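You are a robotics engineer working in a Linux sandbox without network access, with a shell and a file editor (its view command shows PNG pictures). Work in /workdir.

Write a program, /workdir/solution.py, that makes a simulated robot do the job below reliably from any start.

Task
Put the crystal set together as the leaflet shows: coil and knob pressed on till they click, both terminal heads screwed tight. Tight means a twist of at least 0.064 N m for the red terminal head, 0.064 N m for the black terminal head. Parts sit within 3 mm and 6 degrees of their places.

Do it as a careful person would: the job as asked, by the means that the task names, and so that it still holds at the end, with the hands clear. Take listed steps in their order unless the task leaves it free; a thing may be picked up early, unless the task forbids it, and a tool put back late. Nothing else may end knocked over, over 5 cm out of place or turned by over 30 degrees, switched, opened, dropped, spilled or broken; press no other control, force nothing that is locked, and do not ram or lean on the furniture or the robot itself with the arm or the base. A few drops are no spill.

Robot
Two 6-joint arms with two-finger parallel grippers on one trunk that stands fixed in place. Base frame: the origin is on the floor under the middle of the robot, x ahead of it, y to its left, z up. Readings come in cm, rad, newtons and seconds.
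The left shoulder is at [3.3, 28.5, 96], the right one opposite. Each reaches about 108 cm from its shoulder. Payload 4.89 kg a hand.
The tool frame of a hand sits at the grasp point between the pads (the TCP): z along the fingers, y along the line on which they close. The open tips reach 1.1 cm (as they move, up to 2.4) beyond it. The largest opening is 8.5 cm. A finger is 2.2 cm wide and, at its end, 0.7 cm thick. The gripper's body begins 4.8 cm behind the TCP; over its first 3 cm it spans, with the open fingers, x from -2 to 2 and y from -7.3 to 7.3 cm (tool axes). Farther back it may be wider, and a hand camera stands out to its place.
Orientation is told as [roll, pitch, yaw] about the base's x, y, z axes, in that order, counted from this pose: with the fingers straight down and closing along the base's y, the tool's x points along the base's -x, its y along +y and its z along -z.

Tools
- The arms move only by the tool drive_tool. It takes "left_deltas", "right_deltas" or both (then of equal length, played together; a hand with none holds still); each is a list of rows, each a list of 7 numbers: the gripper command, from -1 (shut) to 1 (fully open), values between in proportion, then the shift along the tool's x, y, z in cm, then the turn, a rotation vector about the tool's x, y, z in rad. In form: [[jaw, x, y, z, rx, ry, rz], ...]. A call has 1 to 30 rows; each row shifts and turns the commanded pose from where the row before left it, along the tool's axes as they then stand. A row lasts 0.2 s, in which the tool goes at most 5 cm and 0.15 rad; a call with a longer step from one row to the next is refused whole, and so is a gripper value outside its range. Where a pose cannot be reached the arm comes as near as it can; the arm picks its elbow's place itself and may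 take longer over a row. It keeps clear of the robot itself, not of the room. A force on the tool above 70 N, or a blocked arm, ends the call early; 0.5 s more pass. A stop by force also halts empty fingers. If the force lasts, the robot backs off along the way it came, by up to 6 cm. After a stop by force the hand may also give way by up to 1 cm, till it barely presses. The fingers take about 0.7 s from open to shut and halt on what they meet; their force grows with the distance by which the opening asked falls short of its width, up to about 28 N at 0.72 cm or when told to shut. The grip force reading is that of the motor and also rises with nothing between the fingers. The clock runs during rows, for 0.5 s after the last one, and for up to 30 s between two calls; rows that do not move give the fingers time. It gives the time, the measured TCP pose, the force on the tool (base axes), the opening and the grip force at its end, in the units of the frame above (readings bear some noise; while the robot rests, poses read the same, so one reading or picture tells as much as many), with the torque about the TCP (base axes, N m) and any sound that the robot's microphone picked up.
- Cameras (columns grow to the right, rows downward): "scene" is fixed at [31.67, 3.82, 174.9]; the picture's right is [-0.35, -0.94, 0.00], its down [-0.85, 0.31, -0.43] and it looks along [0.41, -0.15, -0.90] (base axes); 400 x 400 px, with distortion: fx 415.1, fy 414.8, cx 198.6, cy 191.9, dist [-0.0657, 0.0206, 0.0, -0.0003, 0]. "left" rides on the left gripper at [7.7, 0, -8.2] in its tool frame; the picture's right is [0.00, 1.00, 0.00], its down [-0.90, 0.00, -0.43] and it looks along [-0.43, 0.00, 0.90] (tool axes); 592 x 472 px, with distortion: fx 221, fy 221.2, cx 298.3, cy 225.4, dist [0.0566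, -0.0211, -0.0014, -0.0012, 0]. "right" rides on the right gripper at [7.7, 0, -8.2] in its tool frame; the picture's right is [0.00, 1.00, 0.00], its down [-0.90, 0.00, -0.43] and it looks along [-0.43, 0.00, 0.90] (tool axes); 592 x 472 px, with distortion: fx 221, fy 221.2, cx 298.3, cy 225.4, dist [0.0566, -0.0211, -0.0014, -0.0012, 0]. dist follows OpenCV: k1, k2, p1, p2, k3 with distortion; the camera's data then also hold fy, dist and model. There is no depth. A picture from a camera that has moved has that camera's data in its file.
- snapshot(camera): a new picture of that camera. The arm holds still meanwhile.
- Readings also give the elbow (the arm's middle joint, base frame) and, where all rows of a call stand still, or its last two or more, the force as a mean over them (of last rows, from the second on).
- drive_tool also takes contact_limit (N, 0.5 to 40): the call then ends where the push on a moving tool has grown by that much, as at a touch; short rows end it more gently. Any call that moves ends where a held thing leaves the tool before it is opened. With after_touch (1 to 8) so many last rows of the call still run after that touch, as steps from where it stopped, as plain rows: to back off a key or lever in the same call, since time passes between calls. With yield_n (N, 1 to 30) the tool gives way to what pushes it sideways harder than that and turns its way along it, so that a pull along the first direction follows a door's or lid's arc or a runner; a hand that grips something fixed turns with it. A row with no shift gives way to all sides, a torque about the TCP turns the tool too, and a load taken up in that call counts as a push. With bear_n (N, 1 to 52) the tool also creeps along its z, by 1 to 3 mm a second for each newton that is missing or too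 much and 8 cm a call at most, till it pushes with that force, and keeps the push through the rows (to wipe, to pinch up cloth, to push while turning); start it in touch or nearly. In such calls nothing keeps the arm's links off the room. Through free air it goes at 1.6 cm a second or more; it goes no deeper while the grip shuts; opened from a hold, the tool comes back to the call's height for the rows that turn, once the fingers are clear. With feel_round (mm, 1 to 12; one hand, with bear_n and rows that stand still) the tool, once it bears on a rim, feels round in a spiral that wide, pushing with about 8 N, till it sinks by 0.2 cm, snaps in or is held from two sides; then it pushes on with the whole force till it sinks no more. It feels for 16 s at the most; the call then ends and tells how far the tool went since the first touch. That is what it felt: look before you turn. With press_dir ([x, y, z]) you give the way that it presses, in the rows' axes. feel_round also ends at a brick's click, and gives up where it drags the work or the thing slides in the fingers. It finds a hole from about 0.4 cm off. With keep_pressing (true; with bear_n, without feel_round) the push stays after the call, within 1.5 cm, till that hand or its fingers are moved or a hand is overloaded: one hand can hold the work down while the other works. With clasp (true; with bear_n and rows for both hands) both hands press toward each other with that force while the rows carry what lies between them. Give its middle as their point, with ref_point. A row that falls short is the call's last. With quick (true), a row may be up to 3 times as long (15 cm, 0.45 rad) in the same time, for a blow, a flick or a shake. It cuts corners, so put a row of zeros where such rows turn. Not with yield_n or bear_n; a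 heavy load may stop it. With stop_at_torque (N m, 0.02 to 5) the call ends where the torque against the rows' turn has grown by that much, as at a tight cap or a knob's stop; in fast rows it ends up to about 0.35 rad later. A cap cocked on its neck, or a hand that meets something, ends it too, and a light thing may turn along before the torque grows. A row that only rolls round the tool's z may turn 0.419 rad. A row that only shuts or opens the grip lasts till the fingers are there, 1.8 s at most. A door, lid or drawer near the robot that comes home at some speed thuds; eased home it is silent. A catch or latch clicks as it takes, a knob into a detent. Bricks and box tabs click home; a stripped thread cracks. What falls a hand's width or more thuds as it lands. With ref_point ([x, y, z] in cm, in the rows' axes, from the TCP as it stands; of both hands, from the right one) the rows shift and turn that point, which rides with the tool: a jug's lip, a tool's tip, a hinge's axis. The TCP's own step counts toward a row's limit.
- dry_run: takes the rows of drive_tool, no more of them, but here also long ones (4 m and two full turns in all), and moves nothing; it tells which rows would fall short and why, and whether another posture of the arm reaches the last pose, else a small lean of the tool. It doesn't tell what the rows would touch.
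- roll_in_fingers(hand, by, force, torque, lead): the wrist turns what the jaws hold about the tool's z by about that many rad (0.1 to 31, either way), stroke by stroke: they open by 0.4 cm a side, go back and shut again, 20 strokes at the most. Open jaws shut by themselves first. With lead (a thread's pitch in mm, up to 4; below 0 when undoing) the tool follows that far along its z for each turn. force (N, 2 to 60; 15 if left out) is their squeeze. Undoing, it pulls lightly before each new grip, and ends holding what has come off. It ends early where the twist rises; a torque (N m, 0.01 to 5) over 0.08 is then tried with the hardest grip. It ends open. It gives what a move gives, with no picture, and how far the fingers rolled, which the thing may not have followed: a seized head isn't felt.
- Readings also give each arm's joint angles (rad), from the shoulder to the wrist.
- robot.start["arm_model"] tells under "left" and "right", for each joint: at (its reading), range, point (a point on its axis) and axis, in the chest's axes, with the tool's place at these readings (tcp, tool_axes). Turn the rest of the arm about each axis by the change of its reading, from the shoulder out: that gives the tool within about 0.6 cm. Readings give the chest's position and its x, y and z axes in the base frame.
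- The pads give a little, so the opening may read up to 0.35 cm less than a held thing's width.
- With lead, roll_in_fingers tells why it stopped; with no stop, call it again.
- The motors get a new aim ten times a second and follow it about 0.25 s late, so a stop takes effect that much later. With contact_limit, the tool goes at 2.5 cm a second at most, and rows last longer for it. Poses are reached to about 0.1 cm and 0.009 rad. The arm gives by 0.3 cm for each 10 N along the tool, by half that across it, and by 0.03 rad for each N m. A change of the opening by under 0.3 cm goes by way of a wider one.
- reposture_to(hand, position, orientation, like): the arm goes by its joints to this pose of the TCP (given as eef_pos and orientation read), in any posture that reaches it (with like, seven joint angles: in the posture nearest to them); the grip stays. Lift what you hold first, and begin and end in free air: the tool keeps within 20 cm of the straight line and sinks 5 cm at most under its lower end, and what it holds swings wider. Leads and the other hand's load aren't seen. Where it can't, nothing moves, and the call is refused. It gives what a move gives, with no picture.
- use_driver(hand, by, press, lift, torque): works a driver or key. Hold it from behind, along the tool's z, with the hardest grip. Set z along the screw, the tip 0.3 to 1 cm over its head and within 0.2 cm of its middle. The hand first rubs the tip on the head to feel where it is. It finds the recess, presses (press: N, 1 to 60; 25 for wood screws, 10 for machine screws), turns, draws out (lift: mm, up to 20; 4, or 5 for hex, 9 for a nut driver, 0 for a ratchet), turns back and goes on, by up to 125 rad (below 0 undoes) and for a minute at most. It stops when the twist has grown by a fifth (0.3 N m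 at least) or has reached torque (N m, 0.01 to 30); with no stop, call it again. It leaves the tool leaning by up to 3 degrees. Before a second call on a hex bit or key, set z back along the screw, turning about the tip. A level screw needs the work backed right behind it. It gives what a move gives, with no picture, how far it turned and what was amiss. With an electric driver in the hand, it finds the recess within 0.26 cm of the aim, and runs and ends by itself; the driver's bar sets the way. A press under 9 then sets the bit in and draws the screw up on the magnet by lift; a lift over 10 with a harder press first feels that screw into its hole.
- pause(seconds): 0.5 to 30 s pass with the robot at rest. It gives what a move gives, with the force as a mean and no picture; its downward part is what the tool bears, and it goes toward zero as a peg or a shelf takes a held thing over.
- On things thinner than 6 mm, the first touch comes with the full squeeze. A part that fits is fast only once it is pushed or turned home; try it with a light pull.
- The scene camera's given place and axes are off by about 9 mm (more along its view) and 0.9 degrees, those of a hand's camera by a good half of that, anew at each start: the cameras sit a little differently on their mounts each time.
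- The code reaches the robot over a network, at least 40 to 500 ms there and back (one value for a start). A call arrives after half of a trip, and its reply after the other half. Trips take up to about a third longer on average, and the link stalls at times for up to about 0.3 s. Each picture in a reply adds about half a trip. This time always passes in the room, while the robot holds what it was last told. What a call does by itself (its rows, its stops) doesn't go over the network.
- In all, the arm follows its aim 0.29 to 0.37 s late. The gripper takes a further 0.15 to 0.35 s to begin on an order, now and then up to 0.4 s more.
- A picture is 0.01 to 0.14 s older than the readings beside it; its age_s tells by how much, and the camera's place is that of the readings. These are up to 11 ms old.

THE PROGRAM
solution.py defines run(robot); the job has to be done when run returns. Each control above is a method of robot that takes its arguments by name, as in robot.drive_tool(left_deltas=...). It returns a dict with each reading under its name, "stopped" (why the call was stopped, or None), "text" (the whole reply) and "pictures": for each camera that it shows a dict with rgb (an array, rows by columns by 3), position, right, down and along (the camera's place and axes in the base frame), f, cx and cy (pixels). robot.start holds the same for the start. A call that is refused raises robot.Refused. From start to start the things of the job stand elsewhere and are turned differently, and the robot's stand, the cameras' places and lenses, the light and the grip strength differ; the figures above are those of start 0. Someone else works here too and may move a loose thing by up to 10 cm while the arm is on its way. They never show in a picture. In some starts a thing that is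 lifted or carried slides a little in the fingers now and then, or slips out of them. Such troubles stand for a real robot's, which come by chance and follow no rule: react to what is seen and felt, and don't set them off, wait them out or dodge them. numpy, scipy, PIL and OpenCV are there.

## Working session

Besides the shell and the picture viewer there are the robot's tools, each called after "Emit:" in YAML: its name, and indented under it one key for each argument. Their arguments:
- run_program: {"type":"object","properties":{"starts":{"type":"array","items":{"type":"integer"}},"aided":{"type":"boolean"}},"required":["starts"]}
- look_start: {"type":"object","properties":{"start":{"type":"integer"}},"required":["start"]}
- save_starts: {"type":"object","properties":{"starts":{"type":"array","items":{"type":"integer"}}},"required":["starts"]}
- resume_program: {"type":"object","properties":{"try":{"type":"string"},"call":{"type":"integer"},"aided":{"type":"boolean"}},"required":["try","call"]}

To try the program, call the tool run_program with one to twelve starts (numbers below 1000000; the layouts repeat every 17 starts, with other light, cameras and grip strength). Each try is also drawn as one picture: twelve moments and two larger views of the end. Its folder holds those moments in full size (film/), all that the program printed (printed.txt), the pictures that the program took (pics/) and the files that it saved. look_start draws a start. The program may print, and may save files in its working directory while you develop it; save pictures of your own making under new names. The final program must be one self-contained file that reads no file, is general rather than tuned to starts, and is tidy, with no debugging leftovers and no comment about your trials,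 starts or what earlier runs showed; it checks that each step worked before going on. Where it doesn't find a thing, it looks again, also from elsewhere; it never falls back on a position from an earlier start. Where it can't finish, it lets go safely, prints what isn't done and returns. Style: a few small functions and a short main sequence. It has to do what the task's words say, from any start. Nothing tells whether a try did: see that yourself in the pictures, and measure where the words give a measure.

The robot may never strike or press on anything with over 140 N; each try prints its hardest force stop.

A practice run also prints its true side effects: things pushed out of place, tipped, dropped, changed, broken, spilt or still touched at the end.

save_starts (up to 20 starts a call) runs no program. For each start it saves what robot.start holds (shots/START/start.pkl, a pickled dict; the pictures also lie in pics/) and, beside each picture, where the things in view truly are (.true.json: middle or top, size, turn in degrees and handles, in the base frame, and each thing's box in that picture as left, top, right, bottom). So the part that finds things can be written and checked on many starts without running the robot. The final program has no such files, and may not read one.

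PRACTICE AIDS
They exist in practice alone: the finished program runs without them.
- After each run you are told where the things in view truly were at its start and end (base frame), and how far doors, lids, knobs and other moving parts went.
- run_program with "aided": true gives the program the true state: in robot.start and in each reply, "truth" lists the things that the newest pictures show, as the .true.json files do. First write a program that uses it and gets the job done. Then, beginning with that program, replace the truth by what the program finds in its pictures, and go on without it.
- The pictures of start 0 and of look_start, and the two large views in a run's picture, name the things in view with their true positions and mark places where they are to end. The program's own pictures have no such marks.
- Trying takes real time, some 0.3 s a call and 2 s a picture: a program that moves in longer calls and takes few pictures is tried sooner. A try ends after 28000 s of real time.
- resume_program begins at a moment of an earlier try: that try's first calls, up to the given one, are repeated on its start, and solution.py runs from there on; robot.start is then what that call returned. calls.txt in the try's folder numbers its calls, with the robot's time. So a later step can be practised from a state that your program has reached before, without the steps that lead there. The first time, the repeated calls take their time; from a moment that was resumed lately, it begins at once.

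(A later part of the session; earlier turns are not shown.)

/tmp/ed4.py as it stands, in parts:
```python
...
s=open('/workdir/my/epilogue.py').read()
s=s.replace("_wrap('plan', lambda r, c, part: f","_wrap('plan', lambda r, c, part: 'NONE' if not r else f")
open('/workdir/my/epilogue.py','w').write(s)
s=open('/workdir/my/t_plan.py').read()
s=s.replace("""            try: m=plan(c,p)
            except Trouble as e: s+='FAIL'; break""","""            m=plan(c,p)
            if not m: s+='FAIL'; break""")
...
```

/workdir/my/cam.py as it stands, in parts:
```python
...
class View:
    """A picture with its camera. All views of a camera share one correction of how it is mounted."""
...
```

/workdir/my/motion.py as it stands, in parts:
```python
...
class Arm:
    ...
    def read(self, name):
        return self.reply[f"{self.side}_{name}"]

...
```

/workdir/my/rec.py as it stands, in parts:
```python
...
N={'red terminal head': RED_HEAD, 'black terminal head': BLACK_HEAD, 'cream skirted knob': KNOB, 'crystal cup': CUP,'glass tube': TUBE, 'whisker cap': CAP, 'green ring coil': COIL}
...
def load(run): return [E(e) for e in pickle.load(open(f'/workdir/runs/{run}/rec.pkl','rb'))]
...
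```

View /workdir/my/v.png

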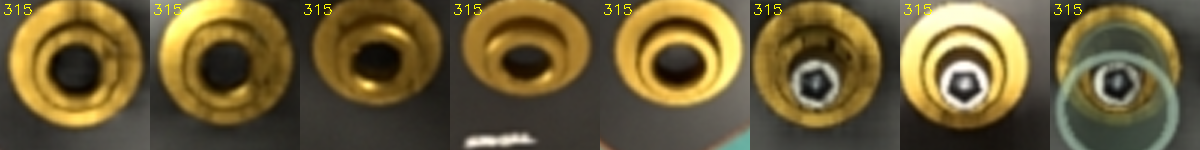

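```bash
cd /workdir; cat my/rec.py; head -c 1500 runs/025_start315/calls.txt; echo; ls runs/025_start315/pics | grep png | tr '\n' ' '; cat my/mock.py | head -60
```

```text
"""load(run) -> list of recorded views (dev)."""
import pickle,sys,os,re,math,time
sys.path.insert(0,'/workdir/my'); import data
import numpy as np, cv2
src=''.join(open('/workdir/my/'+f+'.py').read() for f in 'motion cam edges kit find room plan cell job'.split())
exec(src)
N={'red terminal head': RED_HEAD, 'black terminal head': BLACK_HEAD, 'cream skirted knob': KNOB, 'crystal cup': CUP,'glass tube': TUBE, 'whisker cap': CAP, 'green ring coil': COIL}
P={p.name:p for p in LEAFLET_ORDER}
class E(dict):
    def __missing__(e,k):
        if k=='rgb': return cv2.imdecode(np.frombuffer(e['pic']['png'],np.uint8),1)
        if k=='view': return View(dict(e['pic'],rgb=e['rgb']),e['mount'].copy(),None if e['cam']=='scene' else e['gap'])
        if k=='T': return {(N[t['name']].name if t['name'] in N else t['name']):t for t in (e['truth'] or [])}
        if k=='B': return e['base'] and Pose(*e['base'])
        if k=='PL': return {P[n]:Pose(*q) for n,q in e['places'].items()}
        raise KeyError(k)
def load(run): return [E(e) for e in pickle.load(open(f'/workdir/runs/{run}/rec.pkl','rb'))]
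def ls(R):
    for i,e in enumerate(R): print(i,e['t'],e['cam'][0],e['where'],e['held'] or '')
crop=data.overlay; save=data.save
1 3.0 s drive_tool
2 6.0 s drive_tool
3 6.1 s snapshot
4 8.0 s drive_tool
5 9.0 s drive_tool
6 13.5 s drive_tool
7 13.7 s snapshot
8 15.8 s drive_tool
9 16.0 s snapshot
10 18.1 s drive_tool
11 18.2 s snapshot
12 20.8 s drive_tool
13 20.9 s snapshot
14 23.5 s drive_tool
15 23.6 s snapshot
16 26.2 s drive_tool
17 26.3 s snapshot
18 29.9 s drive_tool
19 30.1 s snapshot
20 33.4 s drive_tool
21 33.6 s snapshot
22 36.9 s drive_tool
23 37.1 s snapshot
24 69.7 s drive_tool
25 69.9 s snapshot
26 73.4 s drive_tool
27 73.6 s snapshot
28 77.1 s drive_tool
29 77.4 s snapshot
30 79.1 s drive_tool
31 80.5 s drive_tool
32 82.0 s drive_tool
33 82.2 s snapshot
34 83.8 s drive_tool
35 86.6 s drive_tool
36 86.8 s snapshot
37 88.8 s drive_tool
38 90.0 s drive_tool
39 92.4 s drive_tool
40 94.8 s drive_tool
41 96.1 s drive_tool
42 97.7 s drive_tool
43 99.7 s drive_tool
44 99.9 s snapshot
45 103.5 s drive_tool
46 103.6 s snapshot
47 107.0 s drive_tool
48 107.2 s snapshot
49 109.3 s drive_tool
50 111.9 s drive_tool
51 112.9 s drive_tool
52 114.2 s drive_tool
53 118.2 s drive_tool
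54 119.6 s drive_tool
55 123.5 s drive_tool
56 124.5 s drive_tool
57 126.0 s drive_tool
58 130.0 s drive_tool
59 131.4 s drive_tool
60 135.3 s drive_tool
61 136.3 s drive_tool
62 137.7 s drive_tool
63 141.7 s drive_tool
64 143.0 s drive_tool
65 147.0 s drive_tool
66 148.0 s drive_tool
67 149.4 s drive_tool
68 153.3 s drive_tool
69 154.7 s drive_tool
70 158.7 s drive_tool
71 159.6 s drive_tool
72 161.0 s drive_tool
73 165.8 s
000_left.png 000_right.png 000_scene.png 004_scene.png 009_right.png 011_right.png 013_right.png 016_right.png 018_right.png 021_right.png 023_right.png 026_right.png 028_right.png 031_right.png 033_right.png 036_right.png 040_right.png 044_right.png 054_right.png 057_right.png 059_right.png 117_right.png 119_right.png 121_right.png 123_right.png 129_right.png 132_right.png 141_right.png 144_right.png 147_left.png 150_left.png 152_left.png 154_left.png 208_left.png 210_left.png 212_left.png 214_left.png 217_left.png 221_left.png 224_left.png 235_left.png 237_left.png 239_left.png 241_left.png 244_left.png 246_left.png 248_left.png 256_right.png 258_right.png 260_right.png 262_right.png 264_right.png 266_right.png 268_right.png 270_right.png 273_right.png 275_right.png 277_right.png 279_right.png 281_right.png 283_right.png 285_right.png 288_right.png 290_right.png 296_right.png 298_right.png 300_right.png 302_right.png 304_right.png 306_right.png 309_right.png 311_right.png 313_right.png 315_right.png 317_right.png 319_right.png 321_right.png 323_right.png 325_right.png 328_right.png 330_right.png 332_right.png 334_right.png 336_right.png 339_right.png 343_right.png 346_right.png 354_right.png 356_right.png 359_right.png 363_right.png 366_right.png 374_right.png 376_right.png 378_right.png 381_right.png 383_right.png 387_right.png 390_right.png 398_right.png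 400_right.png 402_right.png 405_right.png 407_right.png 411_right.png 414_right.png 422_right.png 424_right.png 426_right.png 428_right.png 431_right.png 435_right.png 438_right.png 448_right.png 450_right.png 452_right.png 455_right.png 457_right.png import sys,os; sys.path.insert(0,'/workdir/my'); import data
os.makedirs('/tmp/mock',exist_ok=True); os.chdir('/tmp/mock')
exec(open('/workdir/solution.py').read())
i=int(sys.argv[1]); d=data.loadc(i,View,Pose); T=d['truth']
pic=dict(d['log'][1]['pic']); pic['rgb']=d['log'][1]['rgb']; del pic['png']
class Mock:
    class Refused(Exception): pass
    def __init__(s):
        s.p={'left':Pose([52,18,109],tool_axes(0)),'right':Pose([62,-21,103],tool_axes(0))}; s.g={'left':8.5,'right':8.5}; s.t=0; s.tq=0; s.roll=0
        s.start=dict(s.reply(),pictures={'scene':pic})
    def reply(s,stopped=None,text=''):
        r=dict(time_s=s.t,stopped=stopped,text=text)
        for h,p in s.p.items():
            y,l,ro=tool_angles(p.R); r.update({h+'_eef_pos':p.p.tolist(),h+'_orientation':[ro,-l,y],h+'_force':[0,0,0],h+'_wrist_torque':[0,0,s.tq],h+'_finger_gap':s.g[h],h+'_grasp_force':0})
        return r
    def snapshot(s,camera): return dict(pictures={camera:pic})
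    def drive_tool(s,**k):
        h=[a[:-7] for a in k if 'deltas' in a][0]; rows=np.array(k[h+'_deltas']); assert 0<len(rows)<=30; st=None
        for r in rows:
            assert np.linalg.norm(r[1:4])<=5 and (np.linalg.norm(r[4:])<=.15 or (not r[1:6].any() and abs(r[6])<.419)),r
            s.p[h]=s.p[h].stepped(r[1:]); s.t+=.2
            assert posture(h,s.p[h]).length<81.5 and abs(posture(h,s.p[h]).wrist_angle)<3.0,posture(h,s.p[h])
            if "stop_at_torque" in k:
                s.roll+=np.linalg.norm(r[4:])
                if s.roll>38: st='torque'; s.tq=.2; s.roll=0; break
        s.t+=.8
        g=(rows[-1,0]+1)*4.25
        s.g[h]=max(g,s.w) if g<s.g[h] else g
        return s.reply(st,'heard: snap' if k.get('bear_n',0)>10 else '')
    w=0
M=Mock()
def fake_survey(c):
    c.board=d['board']; c.base=d['base']['right']
    for n,p in _NAMES.items():
        t=T[n]
        if p not in c.fitted: c.loose[p]=resting(p,np.array(t['centre']),t['foot_top_z'][0],turn('z',math.radians(t['yaw']))@turn('x',math.radians(t['tilt'])))
survey=fake_survey
find_board=lambda v:d['board']
fit=lambda sh,pose,*a,**k:pose
support=lambda *a:.8
colour_share=lambda *a:1
fit_base=lambda b,v,*a:(.8,b,v[0].mount)
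def standing_pose(part,*a): return .8,_S['cell'].loose[part]
upturned=lambda *a:False
_p=grasp
def grasp(c,part,m): M.w=m.grip.width; _p(c,part,m)
run(M)
```

```bash
cd /workdir; cat my/motion.py my/cam.py my/edges.py
```

```text
"""Puts the crystal set together in the leaflet's order. Lengths are in cm, angles in rad."""
import copy
import math
import re
from collections import namedtuple
from contextlib import suppress
from dataclasses import dataclass
from functools import lru_cache
from itertools import product
from operator import itemgetter

import cv2
import numpy as np
from scipy import ndimage
from scipy.spatial.transform import Rotation

UP = np.array([0.0, 0.0, 1.0])
FINGERS_DOWN = np.diag([-1.0, 1.0, -1.0])


class Trouble(Exception):
    """A step did not work out."""


# ---------------------------------------------------------------- poses

def turn(axis, angle):
    """Rotation matrix about the x, y or z axis."""
    c, s = math.cos(angle), math.sin(angle)
    return np.array({"x": [[1, 0, 0], [0, c, -s], [0, s, c]], "y": [[c, 0, s], [0, 1, 0], [-s, 0, c]],
                     "z": [[c, -s, 0], [s, c, 0], [0, 0, 1]]}[axis], float)


def spin(vector):
    return Rotation.from_rotvec(vector).as_matrix()


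def unit(v):
    return v / np.maximum(np.linalg.norm(v, axis=-1, keepdims=True), 1e-9)


def wrap(angle):
    return (angle + np.pi) % (2 * np.pi) - np.pi


def tool_axes(yaw, lean=0.0, roll=0.0):
    """Tool orientation; a positive lean points the fingers along the yaw and lowers the camera."""
    return turn("z", yaw) @ turn("y", -lean) @ turn("x", roll) @ FINGERS_DOWN


def tool_angles(R):
    """Yaw, lean and roll of a tool orientation."""
    M = R @ FINGERS_DOWN
    return np.array([math.atan2(M[1, 0], M[0, 0]), math.asin(np.clip(M[2, 0], -1, 1)), math.atan2(M[2, 1], M[2, 2])])


class Pose:
    """A rigid frame: origin p and axes R (columns)."""

    def __init__(self, p, R=np.eye(3)):
        self.p, self.R = np.array(p, float), R

    def __matmul__(self, other):
        return Pose(self.p + self.R @ other.p, self.R @ other.R)

    def inverse(self):
        return Pose(-self.R.T @ self.p, self.R.T)

    def apply(self, points):
        return np.asarray(points, float) @ self.R.T + self.p

    def shifted(self, by):
        return Pose(self.p + by, self.R)

    def turned(self, angle):
        """The pose turned about its own z axis."""
        return Pose(self.p, self.R @ turn("z", angle))

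    def step_to(self, other):
        """Shift and rotation vector to another pose, in this pose's axes."""
        return np.r_[self.R.T @ (other.p - self.p), Rotation.from_matrix(self.R.T @ other.R).as_rotvec()]

    def stepped(self, step):
        return self @ Pose(step[:3], spin(step[3:]))

    @property
    def tilt(self):
        return math.acos(np.clip(self.R[2, 2], -1, 1))

    @property
    def yaw(self):
        return math.atan2(self.R[1, 0], self.R[0, 0])


# ---------------------------------------------------------------- the arms

SHOULDER = {"left": np.array([6.0, 42.0, 96.0]), "right": np.array([6.0, -42.0, 96.0])}
ARM_OFFSET = {"left": 13.4, "right": -13.4}
TOOL_LENGTH, WRIST_LINK, LONGEST_ARM, SHORTEST_ARM, WRIST_RANGE = 24.2, 10.0, 81.0, 24.0, 2.9
FULL_GAP = 8.5

Posture = namedtuple("Posture", "length wrist_angle sideways housings")


def posture(side, tool):
    """How the arm stands for a tool pose: stretch, angle of the last joint, sideways lean and the wrist's housings."""
    x, y, z = tool.R.T
    wrist = tool.p - TOOL_LENGTH * z - SHOULDER[side]
    heading = math.atan2(wrist[1], wrist[0]) + math.asin(ARM_OFFSET[side] / max(math.hypot(*wrist[:2]), 14.0))
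    normal = np.array([-math.sin(heading), math.cos(heading), 0.0])
    link = np.array([-z[2] * normal[1], z[2] * normal[0], z[0] * normal[1] - z[1] * normal[0]])
    link /= math.sqrt(link @ link) + 1e-9
    arm = wrist + ARM_OFFSET[side] * normal - WRIST_LINK * link
    housings = SHOULDER[side] + np.array([wrist, wrist - WRIST_LINK * link, arm])
    return Posture(math.sqrt(arm @ arm), math.atan2(-link @ y, -link @ x), abs(z @ normal), housings)


def reaches(side, tool):
    arm = posture(side, tool)
    return SHORTEST_ARM < arm.length < LONGEST_ARM and abs(arm.wrist_angle) < WRIST_RANGE and arm.sideways < 0.85


def within_reach(side, tool):
    """The same pose, drawn toward the shoulder or away from it as far as the arm's length asks."""
    inward = unit((SHOULDER[side] - tool.p) * [1, 1, 0])
    for _ in range(4):
        length = posture(side, tool).length
        excess = length - np.clip(length, SHORTEST_ARM, LONGEST_ARM)
        if abs(excess) < 0.1:
            break
        tool = tool.shifted(inward * excess)
    return tool


def line(start, end, step=4.5):
    """Evenly spaced poses that lead straight from start to end."""
    move = start.step_to(end)
    count = max(1, math.ceil(np.linalg.norm(move[:3]) / step), math.ceil(np.linalg.norm(move[3:]) / 0.14))
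    return [start.stepped(move * (i + 1) / count) for i in range(count)]


def sweep(side, start, end, step=4.0):
    """Like line, but the wrist turns the way round that its joint allows and all stays within reach."""
    first = tool_angles(start.R)
    change = tool_angles(end.R) - first
    wrist_turn = posture(side, end).wrist_angle - posture(side, start).wrist_angle
    change[0] = wrist_turn + wrap(change[0] - wrist_turn)
    count = max(1, math.ceil(np.linalg.norm(end.p - start.p) / step), math.ceil(np.linalg.norm(change) / 0.13))
    shares = np.arange(1, count + 1) / count
    poses = [within_reach(side, Pose(start.p + (end.p - start.p) * share, tool_axes(*(first + change * share))))
             for share in shares]
    return [pose for a, b in zip([start] + poses, poses) for pose in line(a, b, step + 0.5)]


class Arm:
    """One arm with its gripper. It keeps track of the commanded pose, from which all rows count."""

    def __init__(self, robot, side):
        self.robot, self.side, self.reply = robot, side, robot.start
        self.aim, self.gap_asked, self.agreeing, self.clicks = self.tool, FULL_GAP, 1, 0

    def read(self, name):
        return self.reply[f"{self.side}_{name}"]

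    @property
    def tool(self):
        roll, pitch, yaw = self.read("orientation")
        return Pose(self.read("eef_pos"), tool_axes(yaw, -pitch, roll))

    @property
    def gap(self):
        return self.read("finger_gap")

    def drive(self, poses, gap=None, touching=False, **options):
        """Plays one row for each pose. Returns whether the robot stopped early."""
        self.gap_asked = self.gap_asked if gap is None else gap
        jaw = float(np.clip(2 * self.gap_asked / FULL_GAP - 1, -1, 1))
        steps = [a.step_to(b) for a, b in zip([self.aim] + poses, poses)]
        rows = [[jaw] + [round(float(v), 5) + 0.0 for v in step] for step in steps]
        stopped = any(self.play(rows[first:first + 30], options) for first in range(0, len(rows), 30))
        self.aim = poses[-1]
        if stopped or "bear_n" in options:
            self.aim, self.agreeing = self.tool, 0
        elif not touching:
            self.correct_aim()
        return stopped

    def play(self, rows, options):
        try:
            self.reply = self.robot.drive_tool(**{f"{self.side}_deltas": rows}, **options)
        except self.robot.Refused as refusal:
            self.aim = self.tool
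            raise Trouble(f"a move was refused ({refusal})") from None
        self.clicks += len(re.findall("snap|click", " ".join(re.findall("heard:.*", self.reply["text"]))))
        return bool(self.reply["stopped"])

    def correct_aim(self):
        """In free air the readings tell the commanded pose; those that agree with it are averaged."""
        miss = self.aim.step_to(self.tool)
        self.agreeing = 1 if np.linalg.norm(miss[:3]) > 0.15 else min(self.agreeing + 1, 3)
        turned_away = np.linalg.norm(miss[3:]) > 0.015
        self.aim = self.tool if turned_away else self.aim.stepped(miss * [1, 1, 1, 0, 0, 0] / self.agreeing)

    def go(self, goal, step=4.5, still=0, **options):
        return self.drive(line(self.aim, goal, step) + [goal] * still, **options)

    def set_gap(self, gap):
        self.drive([self.aim], gap=gap, touching=True)

    def rise(self, height):
        self.go(within_reach(self.side, self.aim.shifted(UP * height)), step=1.0)

    def press(self, force, poses, **options):
        self.drive(poses, bear_n=force, press_dir=(self.aim.R.T @ -UP).tolist(), **options)

    def twist(self, point):
        """The torque on the hand about the vertical through a point, in N m."""
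        return self.read("wrist_torque")[2] + np.cross(self.tool.p - point, self.read("force"))[2] / 100


# ---------------------------------------------------------------- pictures

HAND_CAMERA = Pose([7.7, 0.0, -8.2], turn("y", -0.444) @ turn("z", np.pi / 2))


def tip_length(gap):
    """How far the finger tips reach beyond the TCP."""
    return math.sqrt(5.7 ** 2 - (gap / 2 - 0.6) ** 2) - 3.27


class View:
    """A picture with its camera. All views of a camera share one correction of how it is mounted."""

    def __init__(self, picture, mount, gap=None):
        self.image = balanced(cv2.GaussianBlur(picture["rgb"].astype(np.float32), (0, 0), 0.5))
        axes = np.array([picture["right"], picture["down"], picture["along"]]).T
        self.given = Pose(picture["position"], Rotation.from_matrix(axes).as_matrix())
        self.focus = np.array([picture["f"], picture.get("fy", picture["f"])])
        self.middle = np.array([picture["cx"], picture["cy"]])
        self.distortion = picture.get("dist", np.zeros(5))
        self.mount, self.gap = mount, gap

    @property
    def camera(self):
        return self.given.stepped(self.mount)

    @property
    def tool(self):
        return self.given @ HAND_CAMERA.inverse()

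    def within(self, frame):
        """The same view, for points that are told in another frame."""
        view = copy.copy(self)
        view.given = frame.inverse() @ self.given
        return view

    def project(self, points):
        """Pixels of points in the base frame; those far outside the view get pixels outside the picture."""
        q = self.camera.inverse().apply(points)
        x, y = np.moveaxis(np.clip(q[..., :2] / np.maximum(q[..., 2:], 1e-3), -1.5, 1.5), -1, 0)
        k1, k2, p1, p2, k3 = self.distortion
        r2 = x * x + y * y
        gain = np.where(q[..., 2] > 0, 1 + r2 * (k1 + r2 * (k2 + r2 * k3)), 1e3)
        bent = [x * gain + 2 * p1 * x * y + p2 * (r2 + 2 * x * x), y * gain + p1 * (r2 + 2 * y * y) + 2 * p2 * x * y]
        return np.stack(bent, -1) * self.focus + self.middle

    def shows(self, pixels):
        """Which pixels lie in the picture and not on the hand's own fingers."""
        column, row = pixels[..., 0], pixels[..., 1]
        height, width = self.image.shape[:2]
        inside = (column > 2) & (column < width - 3) & (row > 2) & (row < height - 3)
        if self.gap is None:
            return inside
        tip, half = tip_length(self.gap), self.gap / 2
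        corners = [[1.1, -half, tip], [1.1, half, tip], [-1.1, -half, tip], [-1.1, half, tip]]
        near_left, near_right, far_left, far_right = self.project(self.tool.apply(corners))
        between = (column > far_left[0] + 3) & (column < far_right[0] - 3) & (row < 390)
        return inside & (between | (row < min(near_left[1], near_right[1]) - 4))

    def colours(self, pixels):
        flat = pixels.reshape(-1, pixels.shape[-2], 2).astype(np.float32)
        return cv2.remap(self.image, flat, None, cv2.INTER_LINEAR).reshape(*pixels.shape[:-1], 3)


def grid(xs, ys, z):
    x, y = np.meshgrid(xs, ys)
    return np.stack([x, y, np.full_like(x, z, float)], -1)


def hsv(colours):
    """Hue in degrees, saturation and value from 0 to 1."""
    flat = (np.asarray(colours, np.float32) / 255).reshape(1, -1, 3)
    return np.moveaxis(cv2.cvtColor(flat, cv2.COLOR_RGB2HSV).reshape(np.shape(colours)), -1, 0)


def tint(hue_from, hue_to, saturations=(0, 1), values=(0, 1)):
    """A test for colours within these ranges of hue, saturation and value. The hue of a near grey does not count."""
    def test(colours):
        hue, saturation, value = hsv(colours)
        right_hue = ((hue - hue_from) % 360 <= hue_to - hue_from) | (saturation < 0.12)
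        return right_hue & (saturation == saturation.clip(*saturations)) & (value == value.clip(*values))
    return test


TEAL, BOARD_COLOUR = tint(135, 192, (0.25, 1), (0.12, 1)), np.array([88, 160, 146], np.float32)


def balanced(image):
    """Takes out the cast of the light and the camera, going by the teal board if enough of it shows."""
    board = image[TEAL(image)]
    return (image * BOARD_COLOUR / np.median(board, 0)).clip(0, 255) if board.size > 0.03 * image.size else image


def mean_over(views, points, measure):
    """The mean of measure(colours) at each point, over the views that show it."""
    total, count = 0.0, 0.0
    for view in views:
        pixels = view.project(points)
        seen = view.shows(pixels)
        total, count = total + seen * measure(view.colours(pixels)), count + seen
    return total / np.maximum(count, 1)


# ---------------------------------------------------------------- fitting shapes to pictures

def ring(radius, z, x=0.0, y=0.0):
    """Points on a level circle, each followed by the circle's direction there."""
    angle = np.linspace(0, 2 * np.pi, int(np.clip(radius * 24, 10, 48)), endpoint=False)
    c, s = np.cos(angle), np.sin(angle)
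    return np.c_[x + radius * c, y + radius * s, z + 0 * c, -s, c, 0 * c]


def segment(start, end):
    start, end = np.array(start, float), np.array(end, float)
    count = int(np.clip(np.linalg.norm(end - start) * 4, 1, 24))
    shares = 0.04 + 0.92 * (np.arange(count)[:, None] + 0.5) / count
    return np.c_[start + shares * (end - start), np.tile(unit(end - start), (count, 1))]


def rectangle(half_x, half_y, z, x=0.0, y=0.0):
    corners = [(x + i * half_x, y + j * half_y, z) for i, j in ((-1, -1), (1, -1), (1, 1), (-1, 1))]
    return np.vstack([segment(a, b) for a, b in zip(corners, corners[1:] + corners[:1])])


class Shape:
    """A solid of revolution, given as (radius, height) corners of its side, and further edges on it."""

    def __init__(self, side=(), marks=(), glass=False, frame=Pose([0, 0, 0])):
        self.side, self.glass, self.frame = np.reshape(side, (-1, 2)), glass, frame
        rims = [ring(radius, z) for radius, z in self.side if radius > 0.2]
        self.sharp = np.vstack(rims + list(marks))

    def placed(self, pose):
        shape = copy.copy(self)
        shape.frame = pose @ self.frame
        return shape

    def hides(self, points, eye):
        """Which points have the solid between them and the eye."""
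        if self.glass or not len(self.side):
            return np.zeros(len(points), bool)
        points, eye = self.frame.inverse().apply(points), self.frame.inverse().apply(eye)
        rays = points[:, None] + unit(eye - points)[:, None] * np.geomspace(0.12, 12, 28)[:, None]
        radius = np.interp(rays[..., 2], self.side[:, 1], self.side[:, 0], left=0, right=0)
        return (np.hypot(rays[..., 0], rays[..., 1]) < radius - 0.004).any(1)

    def edges(self, eye):
        """The edges and outlines that show from the eye."""
        edges = [self.sharp]
        x, y, _ = self.frame.inverse().apply(eye)
        for (r0, z0), (r1, z1) in zip(self.side, self.side[1:]):
            if r0 == r1 and 0.2 < r0 < 0.5 * math.hypot(x, y):
                for angle in math.atan2(y, x) + np.array([-1, 1]) * math.acos(r0 / math.hypot(x, y)):
                    spot = r0 * math.cos(angle), r0 * math.sin(angle)
                    edges.append(segment((*spot, z0), (*spot, z1)))
        edges = np.vstack(edges)
        points, directions = self.frame.apply(edges[:, :3]), edges[:, 3:] @ self.frame.R.T
        seen = ~self.hides(points, eye)
        return points[seen], directions[seen]


def match_edges(view, shape, pose, window, cover=()):
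    """Looks across each visible edge of the shape for the likeliest edge in the picture, up to window pixels away."""
    eye = view.camera.p
    points, directions = shape.edges(pose.inverse().apply(eye))
    points, directions = pose.apply(points), directions @ pose.R.T
    seen = view.shows(view.project(points))
    for other, place in cover:
        seen &= ~other.hides(place.inverse().apply(points), place.inverse().apply(eye))
    points, directions = points[seen], directions[seen]
    if not len(points):
        return points, points, np.zeros(0), np.zeros(0)
    nudges = np.array([0 * points, directions, *(0 * points + np.eye(3)[:, None])])
    pixels, ahead, *nudged = view.project(points + 0.01 * nudges)
    along = unit(ahead - pixels)
    across = along[:, ::-1] * [1, -1]
    steps = np.arange(-window - 1, window + 1.01, 0.5)
    samples = pixels[:, None] + steps[:, None] * across[:, None]
    before, after = view.colours(samples - 0.6 * along[:, None]), view.colours(samples + 0.6 * along[:, None])
    profile = np.log(before + after + 60)
    slope = np.linalg.norm(profile[:, 2:] - profile[:, :-2], axis=2)
    sideways = np.linalg.norm(np.log((after + 30) / (before + 30)), axis=2)[:, 2:-2] / 1.2
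    left, here, right = slope[:, :-2], slope[:, 1:-1], slope[:, 2:]
    strengths = (here - sideways).clip(0) * (here >= left) * (here >= right)
    offsets = steps[2:-2] + 0.25 * (left - right) / np.minimum(left - 2 * here + right, -1e-6)
    best = np.arange(len(points)), np.argmax(np.sqrt(strengths) * np.exp(-(steps[2:-2] / window) ** 2), 1)
    gradients = 100 * ((np.array(nudged) - pixels) * across).sum(2).T
    return points, gradients, offsets[best].clip(-window, window), strengths[best]


def fit(shape, pose, views, freedom, windows, cover=(), mount_freedom=0.0):
    """Moves the pose until the shape's edges lie on those in the views.

    freedom tells how far it may be expected to shift along and turn about x, y and z of the base frame,
    mount_freedom the same for the mount of the one camera that took the views.
    """
    scale = np.r_[freedom, mount_freedom * np.array([1, 1, 1, 0.02, 0.02, 0.02])]
    moved = np.zeros(12)
    for window in windows:
        rows, misses, weights = [], [], []
        for view in views:
            points, gradients, offsets, strengths = match_edges(view, shape, pose, window, cover)
            camera = view.camera
            rows.append(np.c_[gradients, np.cross(points - pose.p, gradients),
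                              -gradients @ view.given.R, -np.cross(points - camera.p, gradients) @ camera.R] * scale)
            misses.append(offsets)
            weights.append(strengths ** 2 / (strengths ** 2 + 0.04 ** 2))
        rows, misses, weights = np.vstack(rows), np.concatenate(misses), np.concatenate(weights)
        step = np.zeros(12)
        for _ in range(4):
            trust = weights / (1 + ((misses - rows @ step) / (0.25 * window)) ** 2) / window ** 2
            step = np.linalg.solve(rows.T * trust @ rows + np.eye(12), rows.T @ (trust * misses) - moved)
        moved += step
        step *= scale
        pose = Pose(pose.p + step[:3], spin(step[3:6]) @ pose.R)
        views[0].mount += step[6:]
    return pose


def support(shape, pose, views, cover=()):
    """How well the views bear out the shape's edges, from 0 to 1."""
    _, _, offsets, strengths = map(np.concatenate, zip(*(match_edges(view, shape, pose, 1.5, cover) for view in views)))
    borne = strengths ** 2 / (strengths ** 2 + 0.03 ** 2) * np.exp(-(offsets / 0.9) ** 2)
    return borne.sum() / max(len(borne), 25)
```

```bash
cd /workdir; cat > /tmp/mt.py <<'E'
import sys,glob,cv2,numpy as np
run,a,b=sys.argv[1],int(sys.argv[2]),int(sys.argv[3]); ims=[]
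for f in sorted(glob.glob(f'/workdir/runs/{run}/pics/*.png'),key=lambda s:int(s.split('/')[-1].split('_')[0])):
    n=int(f.split('/')[-1].split('_')[0])
    if a<=n<=b:
        im=cv2.resize(cv2.imread(f)[100:400,150:450],(220,220),interpolation=cv2.INTER_AREA); cv2.putText(im,str(n),(3,16),0,.6,(0,255,255),2); ims.append(im)
while len(ims)%8: ims.append(ims[0]*0)
cv2.imwrite('/workdir/my/v.png',np.vstack([np.hstack(ims[i:i+8]) for i in range(0,len(ims),8)]))
E
cp /tmp/mt.py my/mt.py; python3 my/mt.py 025_start315 235 366
```

```text
(no output)
```

View /workdir/my/v.png

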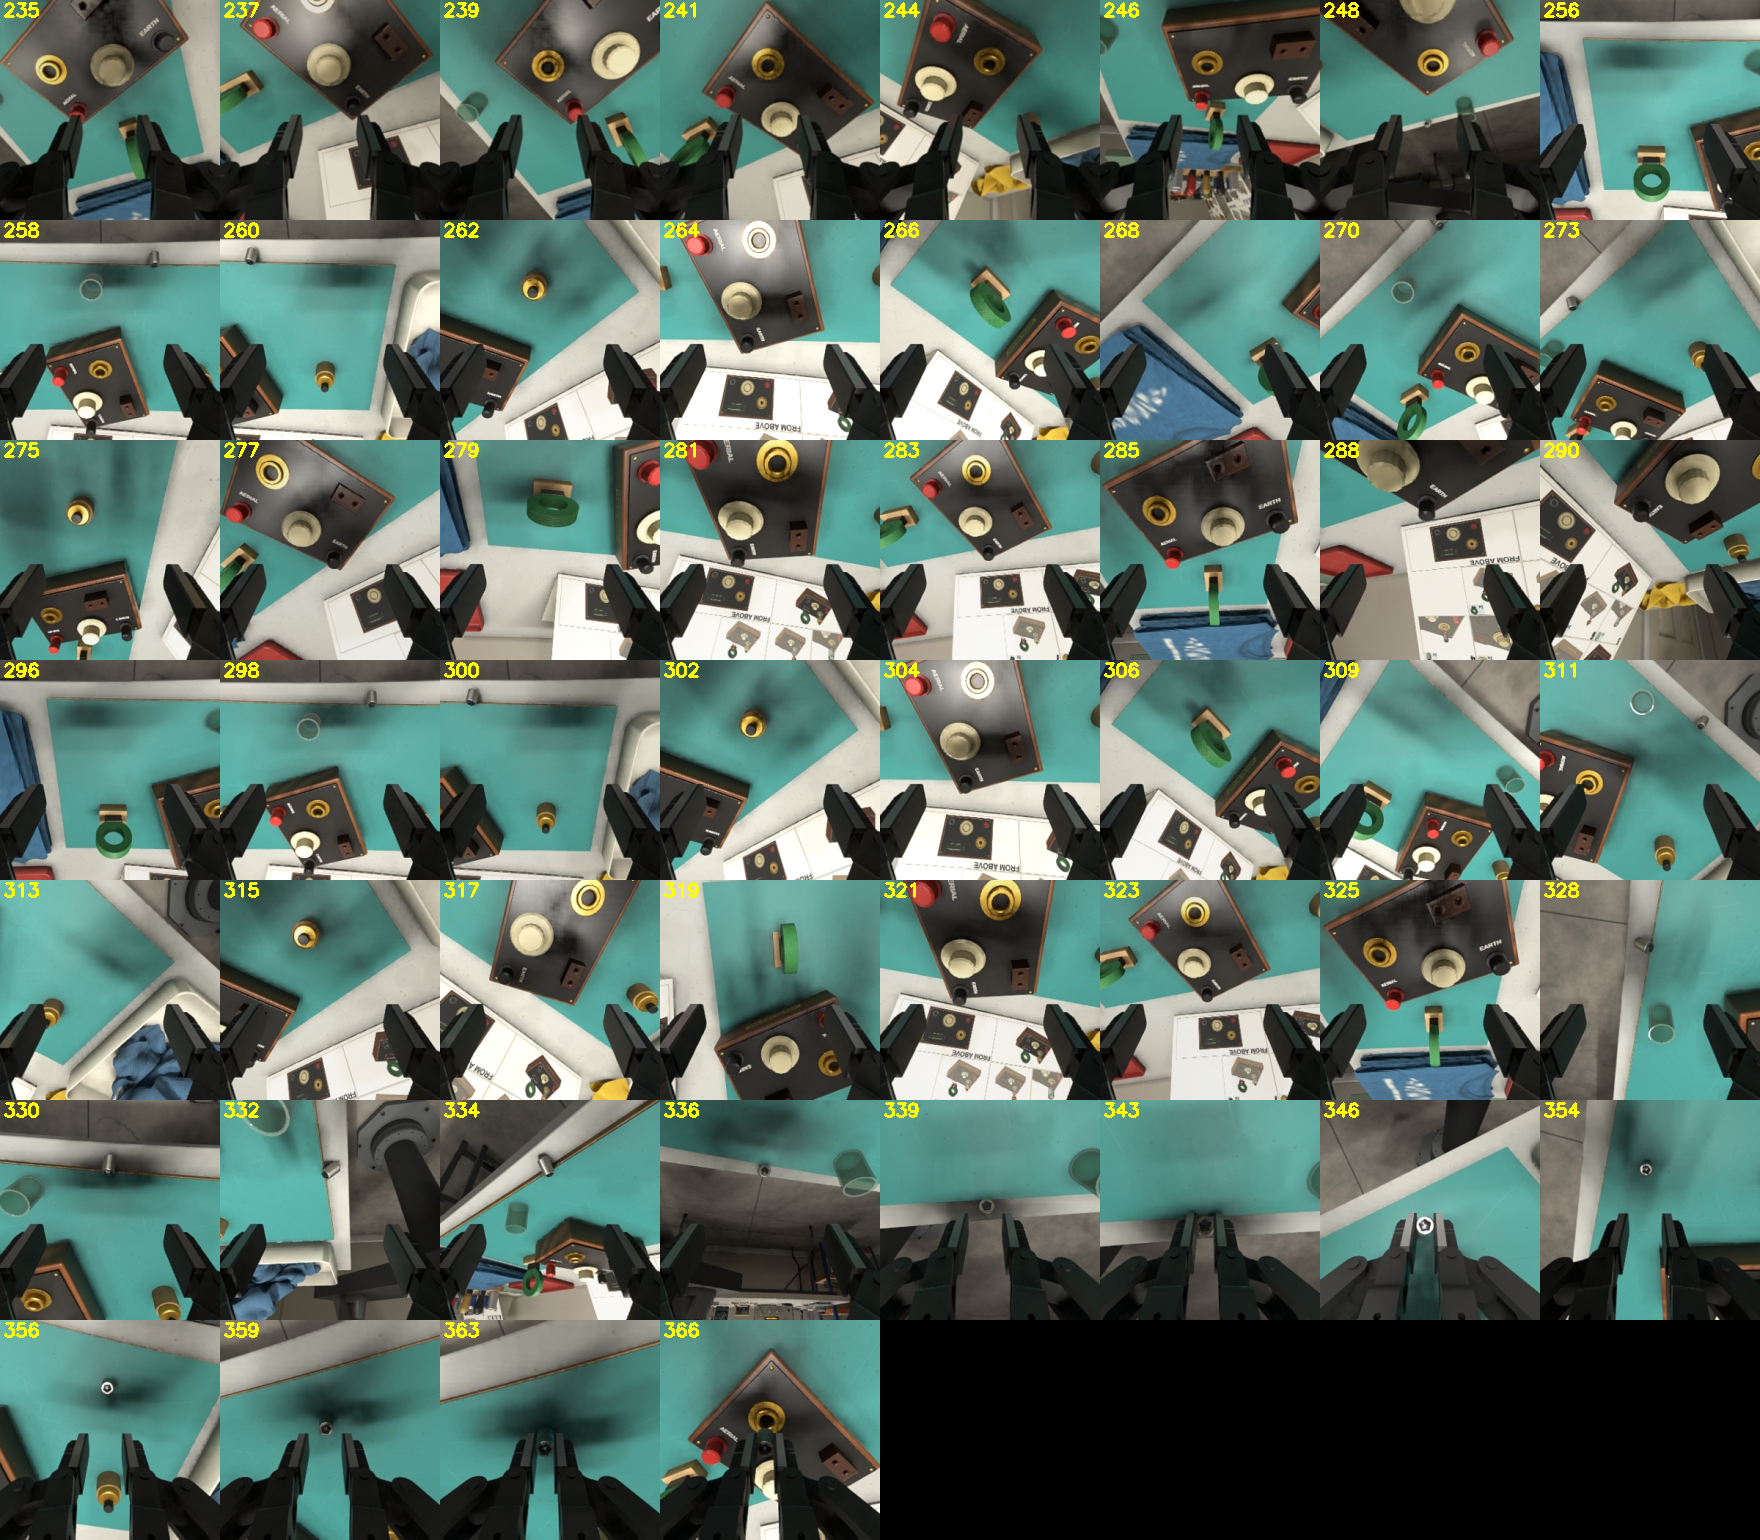

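```bash
cd /workdir; ls runs | tr '\n' ' '; echo; ls runs/*/rec.pkl | wc -l; cat my/epilogue.py; cat my/stress.py; cat my/cases.py | head -40; nproc; free -g | head -2
```

```text
002_start1 004_start8 005_start8 006_start8 007_start8 008_start1 008_start2 008_start3 009_start25 009_start5 009_start8 010_start25 010_start5 010_start8 011_start34 011_start35 012_start34 012_start35 013_start36 013_start37 013_start38 013_start39 013_start40 013_start41 013_start42 013_start43 013_start44 013_start45 013_start46 013_start49 014_start47 014_start48 014_start50 015_start12 015_start5 015_start8 016_start12 016_start8 017_start12 017_start5 017_start8 018_start51 018_start52 018_start53 018_start54 018_start55 018_start57 018_start58 018_start60 018_start61 018_start62 018_start63 018_start64 019_start65 019_start66 019_start67 019_start68 019_start69 019_start70 019_start72 019_start73 019_start75 019_start77 019_start78 019_start79 020_start80 020_start87 020_start88 020_start91 020_start95 021_start105 021_start108 021_start110 021_start115 022_start120 022_start122 022_start123 022_start126 022_start130 022_start133 023_start204 023_start205 023_start206 023_start208 023_start209 023_start211 023_start213 023_start214 023_start216 023_start217 023_start219 023_start220 024_start221 024_start224 024_start227 024_start229 024_start232 024_start235 025_start306 025_start307 025_start309 025_start311 025_start313 025_start315 025_start316 025_start318 025_start319 025_start320 025_start321 025_start322 
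49


# ================= DEV ONLY
import sys, time, traceback, pickle
_run = run
_NAMES = {'red terminal head': RED_HEAD, 'black terminal head': BLACK_HEAD, 'cream skirted knob': KNOB, 'crystal cup': CUP,
          'glass tube': TUBE, 'whisker cap': CAP, 'green ring coil': COIL}
_S = dict(t=0, truth={}, cell=None, n=0, pics=0, rec=[])
_LOG = open('log.txt', 'w')
def _f(v, n=2): return '[' + ' '.join(f'{x:.{n}f}' for x in np.ravel(v)) + ']'
def log(*a): print(f"{_S['t']:6.1f}", *a, file=_LOG, flush=True)
def _tr(name):
    t = _S['truth'].get(name)
    return '' if not t else f"TRUE {t['centre']} yaw {t['yaw']} tilt {t['tilt']} z {t['foot_top_z']} (t={t['t']})"
def _tp(part): return _tr([n for n, p in _NAMES.items() if p is part][0])
def _stack():
    f, out = sys._getframe(2), []
    while f and len(out) < 3:
        n = f.f_code.co_name
        if n not in ('drive', 'go', 'wrapped', '<listcomp>', '<genexpr>', 'play', 'call', '_stack', 'snapshot', 'look_from'): out.append(n)
        f = f.f_back
    return '<'.join(out)
class _Proxy:
    def __init__(s, r):
        s.r, s.start, s.Refused = r, r.start, r.Refused
    def __getattr__(s, name):
        def call(**k):
            r = getattr(s.r, name)(**k); _S['t'] = r.get('time_s', _S['t']); _S['n'] += 1
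            c = _S['cell']; h = c.arm.side
            if name == 'snapshot':
                for t in r.get('truth', []) or []: _S['truth'][t['name']] = dict(t, t=_S['t'])
                p = dict(r['pictures'][k['camera']]); p['png'] = cv2.imencode('.png', p.pop('rgb'))[1].tobytes()
                _S['rec'].append(dict(cam=k['camera'], pic=p, t=_S['t'], where=_stack(), gap=c.arm.gap, truth=r.get('truth'), mount=c.mounts[k['camera']].copy(),
                    held=c.held and c.held.name, grip=c.held and (c.grip.tool.p, c.grip.tool.R), base=c.base and (c.base.p, c.base.R), board=c.board and (c.board.p, c.board.R),
                    places={p.name: (q.p, q.R) for p, q in c.places().items()}))
                log(f"#{_S['n']} snap {len(_S['rec'])-1}", _stack(), ('held ' + _f(middle(c.held, c.held_pose)) + ' ' + _tp(c.held)) if c.held else '')
            else:
                o = {a: (round(float(b), 2) if np.isscalar(b) else '') for a, b in k.items() if 'deltas' not in a}
                x = [l[:150] for l in r['text'].split('\n') if not l.startswith(('left_', 'left j', 'right_', 'right j', 'chest', 'time_s', 'truth'))]
                log(f"#{_S['n']}", h[0], _stack(), len(k.get(h + '_deltas', [])), o or '', _f(r[h + '_eef_pos']), _f(r[h + '_orientation']), 'F', _f(r[h + '_force'], 1),
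                    'T', _f(r[h + '_wrist_torque']), 'gap', r[h + '_finger_gap'], r[h + '_grasp_force'], *x)
            return r
        return call
def _wrap(name, after):
    f = globals()[name]
    def wrapped(*a, **k):
        t = time.process_time()
        try: r = f(*a, **k)
        except Trouble as e:
            log('!! TROUBLE in', name, e); raise
        try: m = after(r, *a, **k)
        except Exception as e: m = 'LOGERR ' + repr(e)
        if m is not None: log('>>', name, f'({time.process_time()-t:.1f}s)', m)
        return r
    globals()[name] = wrapped
def _pose(part, p): return f"{part.name} mid {_f(middle(part, p))} foot z {p.p[2]:.2f} tilt {math.degrees(p.tilt):.0f} yaw {math.degrees(p.yaw):.0f}"
def _base(c): return f"{_f(c.base.p[:2])} {math.degrees(c.base.yaw):.1f} {_tr('crystal set')}"
def _in(n): return any(f.function == n for f in __import__('inspect').stack(0))
_wrap('standing_pose', lambda r, part, *a, **k: None if _in('survey') else f'{r[0]:.2f} ' + _pose(part, r[1]))
_wrap('fallen_pose', lambda r, part, *a, **k: f'{r[0]:.2f} ' + _pose(part, r[1]))
_wrap('colour_share', lambda r, *a: None if sys._getframe(2).f_code.co_name == 'resight' else f'{r:.2f}')
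_wrap('support', lambda r, *a: None if sys._getframe(2).f_code.co_name in ('<genexpr>', 'fit_base', 'resight', 'notice_slide') else f'{r:.2f}')
_wrap('likeliest_pose', lambda r, c, part, v: _pose(part, r) + ' ' + _tp(part))
_wrap('examine', lambda r, c, part: _pose(part, c.loose[part]) + ' ' + _tp(part) + ' home ' + _f(middle(part, c.home(part))))
_wrap('sight_base', lambda r, c, *a: _base(c) + ' mount ' + _f(c.mounts[c.arm.side], 3))
_wrap('refit_base', lambda r, c, v: _base(c))
_wrap('plan', lambda r, c, part: 'NONE' if not r else f"{part.name} {r.side} cost {r.cost:.2f} grip {r.grip.cost:.2f} w {r.grip.width} {_f(tool_angles(r.grip.tool.R))} {_f(r.grip.tool.p)} goal {_f(r.goal.p)} tilt {r.goal.tilt:.1f}")
_wrap('best_strokes', lambda r, *a: f"{r[0]} lean {tool_angles(r[1].tool.R)[1]:.2f} span {r[3]-r[2]:.2f}")
_wrap('grasp', lambda r, c, part, m: _pose(part, c.loose[part]))
_wrap('lower', lambda r, c, goal, *a: f"{c.held.name} off {_f(c.held_pose.p - goal.p)}")
_wrap('press_home', lambda r, c: f"{c.held.name} clicks {c.arm.clicks} foot {c.held_pose.p[2]:.2f}")
_ns = notice_slide
def notice_slide(c, v):
    g = c.grip; _ns(c, v)
    if g is not c.grip: log('!! SLIDE', c.held.name, _f(g.tool.step_to(c.grip.tool)), 'now', _f(middle(c.held, c.held_pose)), _tp(c.held))
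_wrap('resight', lambda r, c, part, *a: f'{part.name} {r[0]:.2f} {r[1]:.2f}')
_wrap('tighten', lambda r, *a: str(r))
for _n in ('survey', 'advance', 'insert', 'screw_tight', 'let_go', 'confirm'): _wrap(_n, lambda r, *a: None)
_init = Cell.__init__
def _new(s, r): _S['cell'] = s; _init(s, r)
Cell.__init__ = _new
def run(robot):
    try: _run(_Proxy(robot))
    except Exception:
        log(traceback.format_exc()); print(traceback.format_exc()[-300:])
    pickle.dump(_S['rec'], open('rec.pkl', 'wb'))
    print('time', _S['t'], 'calls', _S['n'], 'cpu', round(time.process_time()))


# ================= DEV ONLY: deliberate drops
import random
_dropped = set()
_travel = Cell.travel
def _t(s, goal, gap=None, tolerance=1.5):
    if s.held and s.held not in _dropped and _in('insert'):
        _dropped.add(s.held); arm = s.arm
        rnd = random.Random(int(arm.tool.p[0] * 1000))
        load = s.grip.tool.inverse().apply(body(s.held))
        poses = route(arm.side, arm.aim, goal, arm.gap_asked, s.blocks() + [block(Pose([0, 0, 0]), 0, 0, 199, 199, BOARD_Z + TUBE.height)], load)[:28]
        k = rnd.randint(1, max(len(poses) - 2, 1)); poses = poses[:k + 5]
        jaw = 2 * (s.grip.width + 0.8) / FULL_GAP - 1
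        rows = [[-1.0 if i < k else jaw] + [round(float(v), 5) for v in a.step_to(b)] for i, (a, b) in enumerate(zip([arm.aim] + poses, poses))]
        arm.reply = s.robot.drive_tool(**{arm.side + '_deltas': rows}); arm.aim = arm.tool; arm.gap_asked = s.grip.width + 0.8
        log('!! DROP', s.held.name, k, len(poses)); print('drop', s.held.name)
        raise Trouble('dropped')
    _travel(s, goal, gap, tolerance)
Cell.travel = _t
THREAD_LENGTH = 0.0
def screw_tight(c, head): c.secured.add(head)
_put = put_on
def put_on(c, part):
    t = _S['t']
    if part in HEADS or (part is CAP and TUBE not in c.fitted): return
    try: _put(c, part); print('OK', part.name, round(_S['t'] - t))
    except Trouble as e:
        print('FAILED', part.name); log('!! FAILED', part.name); let_go(c); c.loose.pop(part, None)
        if part in SEARCH_ORDER: globals()['SEARCH_ORDER'] = tuple(p for p in SEARCH_ORDER if p is not part)
ATTEMPTS = 9
look_over = lambda c: []
"""Lost-part cases: each survey after the first, with the part that was sought."""
exec(open('/workdir/my/rec.py').read())
import glob
def surveys(R):
    out=[]; i=0
    while i<len(R):
        if all(j<len(R) and R[j]['where'].startswith('snapshot<look<survey') for j in range(i,i+6)): out.append(i); i+=6
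        else: i+=1
    return out
def truth_of(R,i,n=9):
    T={}
    for e in R[max(i-30,0):i+n]: T.update(e['T'])
    return T
if __name__=='__main__':
    C=[]; os.makedirs('/workdir/my/cases',exist_ok=True)
    for run in sorted(glob.glob('/workdir/runs/020*')+glob.glob('/workdir/runs/019*')+glob.glob('/workdir/runs/018*')):
        run=run.split('/')[-1]; R=load(run); seen={}
        for i in surveys(R):
            lost=[p for p in LEAFLET_ORDER if p not in R[i]['PL']]
            key=(tuple(p.name for p in lost))
            seen[key]=seen.get(key,0)+1
            if seen[key]<=3 and i+9<len(R): C.append(dict(run=run,i=i,lost=key,n=seen[key],T=truth_of(R,i))); pickle.dump([dict(e) for e in R[i:i+15]],open(f'/workdir/my/cases/{run}_{i}.pkl','wb'))
        print(run,{tuple(n[:5] for n in k):v for k,v in seen.items() if len(k)<7})
    pickle.dump(C,open('/workdir/my/cases.pkl','wb')); print(len(C))
2
               total        used        free      shared  buff/cache   available
Mem:               3           0           2           0           0           3
```

```bash
cd /workdir; grep -l "left the tool" runs/*/printed.txt; cat my/data.py | head -70; cat runs/025_start315/pics/009_right.json
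```

```text
runs/019_start67/printed.txt
runs/019_start72/printed.txt
runs/019_start75/printed.txt
runs/019_start79/printed.txt
runs/021_start115/printed.txt
runs/022_start130/printed.txt
runs/023_start208/printed.txt
runs/023_start209/printed.txt
runs/023_start216/printed.txt
runs/024_start229/printed.txt
runs/024_start235/printed.txt
runs/025_start309/printed.txt
runs/025_start322/printed.txt
import pickle,glob,re,sys,time
import numpy as np, cv2
def dirs():
    D={}
    for f in sorted(glob.glob('/workdir/runs/01[2-4]_start*/data.pkl')): D[int(re.search(r'start(\d+)',f).group(1))]=f
    return D
def load(i,View):
    d=pickle.load(open(dirs()[i],'rb')); mounts={c:np.zeros(6) for c in('left','right','scene')}
    for e in d['log']:
        p=dict(e['pic']); p['rgb']=cv2.imdecode(np.frombuffer(p.pop('png'),np.uint8),1)
        e['view']=View(p,mounts[e['cam']],None if e['cam']=='scene' else 8.5); e['rgb']=p['rgb']
    d['mounts']=mounts; d['truth']=d['log'][-1]['truth']
    return d
def save(ims,cols,out='/workdir/my/v.png'):
    h,w=ims[0].shape[:2]; W=np.zeros((h*((len(ims)+cols-1)//cols),w*cols,3),np.uint8)
    for i,im in enumerate(ims): W[h*(i//cols):h*(i//cols+1),w*(i%cols):w*(i%cols+1)]=np.clip(im,0,255)
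    cv2.imwrite(out,W[...,::-1])
def loadc(i,View,Pose):
    d=load(i,View); C=pickle.load(open('/workdir/my/cal.pkl','rb'))[i]
    for c in('left','right'): d['mounts'][c][:]=C['mounts'][c]
    d['base']={c:Pose(*b) for c,b in C['base'].items()}; d['board']=Pose(*C['board'])
    d['V']=lambda c,*tags:[e['view'] for e in d['log'] if c in(e['cam'],None) and e['tag'] in tags]
    return d
def overlay(v,pts,centre,s,size=400):
    u=v.project(np.array(centre,float)); k=size/s
    M=np.array([[k,0,size/2-k*u[0]],[0,k,size/2-k*u[1]]])
    im=cv2.warpAffine(v.image,M,(size,size),flags=cv2.INTER_CUBIC)
    for p in (v.project(pts) if len(pts) else []): cv2.circle(im,tuple(int(round(a)) for a in M@[*p,1]),1,(255,0,255),-1)
    return im
{"position": [74.77, -30.06, 99.93], "right": [-0.7002, 0.7139, 0.0002], "down": [0.6447, 0.6322, 0.4296], "along": [0.3067, 0.3008, -0.903], "f": 221.0, "cx": 298.3, "cy": 225.4, "fy": 221.2, "dist": [0.0566, -0.0211, -0.0014, -0.0012, 0], "model": "radial", "age_s": 0.044}
```

```bash
cd /workdir; cat > my/b1.py <<'E'
"""First surveys of all runs: cache board, base, mount and the views; truth by layout."""
exec(open('/workdir/my/rec.py').read())
import glob,json
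def truth(L):
    T={}
    for s in (L,L+17,L+34):
        for f in glob.glob(f'/workdir/shots/{s}/**/*.true.json',recursive=True):
            j=json.load(open(f)); j=j if isinstance(j,list) else j.get('things',j)
            for t in j:
                if t['name'] in N: T[N[t['name']].name]=t
    return T
def pics(run):
    out=[]
    for f in sorted(glob.glob(f'/workdir/runs/{run}/pics/*.json'),key=lambda s:int(s.split('/')[-1].split('_')[0])):
        n,cam=f.split('/')[-1][:-5].split('_')[:2]
        if '.' not in cam: out.append((int(n),cam,f))
    return out
def view(f,mount,gap=8.5):
    j=json.load(open(f)); return View(dict(j,rgb=cv2.imread(f[:-4]+'png')[...,::-1].copy()),mount,gap)
if __name__=='__main__':
    for L in (5,9,10,12,15,0): print(L,{k[:5]:(t['centre'],t['tilt']) for k,t in truth(L).items() if t['tilt']>5 or t['centre'][2]<75.8},len(truth(L)))
    for r in ('018_start60','019_start77','020_start80','021_start105','023_start213'): print(r,[(n,c) for n,c,f in pics(r)][:15])
E
python3 my/b1.py
```

```text
5 {'black': ([81.7, -18.1, 74.9], 90)} 7
9 {'cryst': ([59.1, -9.8, 75.3], 41)} 7
10 {'knob': ([30.6, -42.3, 75.7], 16)} 7
12 {'cryst': ([52.0, -1.6, 75.2], 0), 'red t': ([62.6, -15.1, 74.8], 180)} 7
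15 {'knob': ([72.1, -7.5, 75.7], 17)} 7
0 {} 7
018_start60 [(0, 'left'), (0, 'scene'), (0, 'right'), (4, 'scene'), (7, 'right'), (9, 'right'), (11, 'right'), (14, 'right'), (16, 'right'), (19, 'right'), (21, 'right'), (24, 'right'), (26, 'right'), (29, 'right'), (31, 'right')]
019_start77 [(0, 'left'), (0, 'scene'), (0, 'right'), (4, 'scene'), (7, 'right'), (9, 'right'), (12, 'right'), (14, 'right'), (17, 'right'), (19, 'right'), (22, 'right'), (24, 'right'), (27, 'right'), (30, 'right'), (32, 'right')]
020_start80 [(0, 'left'), (0, 'scene'), (0, 'right'), (4, 'scene'), (9, 'right'), (11, 'right'), (14, 'right'), (16, 'right'), (19, 'right'), (21, 'right'), (24, 'right'), (26, 'right'), (29, 'right'), (32, 'right'), (34, 'right')]
021_start105 [(0, 'left'), (0, 'scene'), (0, 'right'), (4, 'scene'), (9, 'right'), (11, 'right'), (13, 'right'), (16, 'right'), (18, 'right'), (21, 'right'), (23, 'right'), (26, 'right'), (28, 'right'), (31, 'right'), (33, 'right')]
023_start213 [(0, 'left'), (0, 'scene'), (0, 'right'), (4, 'scene'), (9, 'right'), (11, 'right'), (13, 'right'), (16, 'right'), (18, 'right'), (20, 'right'), (23, 'right'), (25, 'right'), (28, 'right'), (31, 'right'), (33, 'right')]
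```

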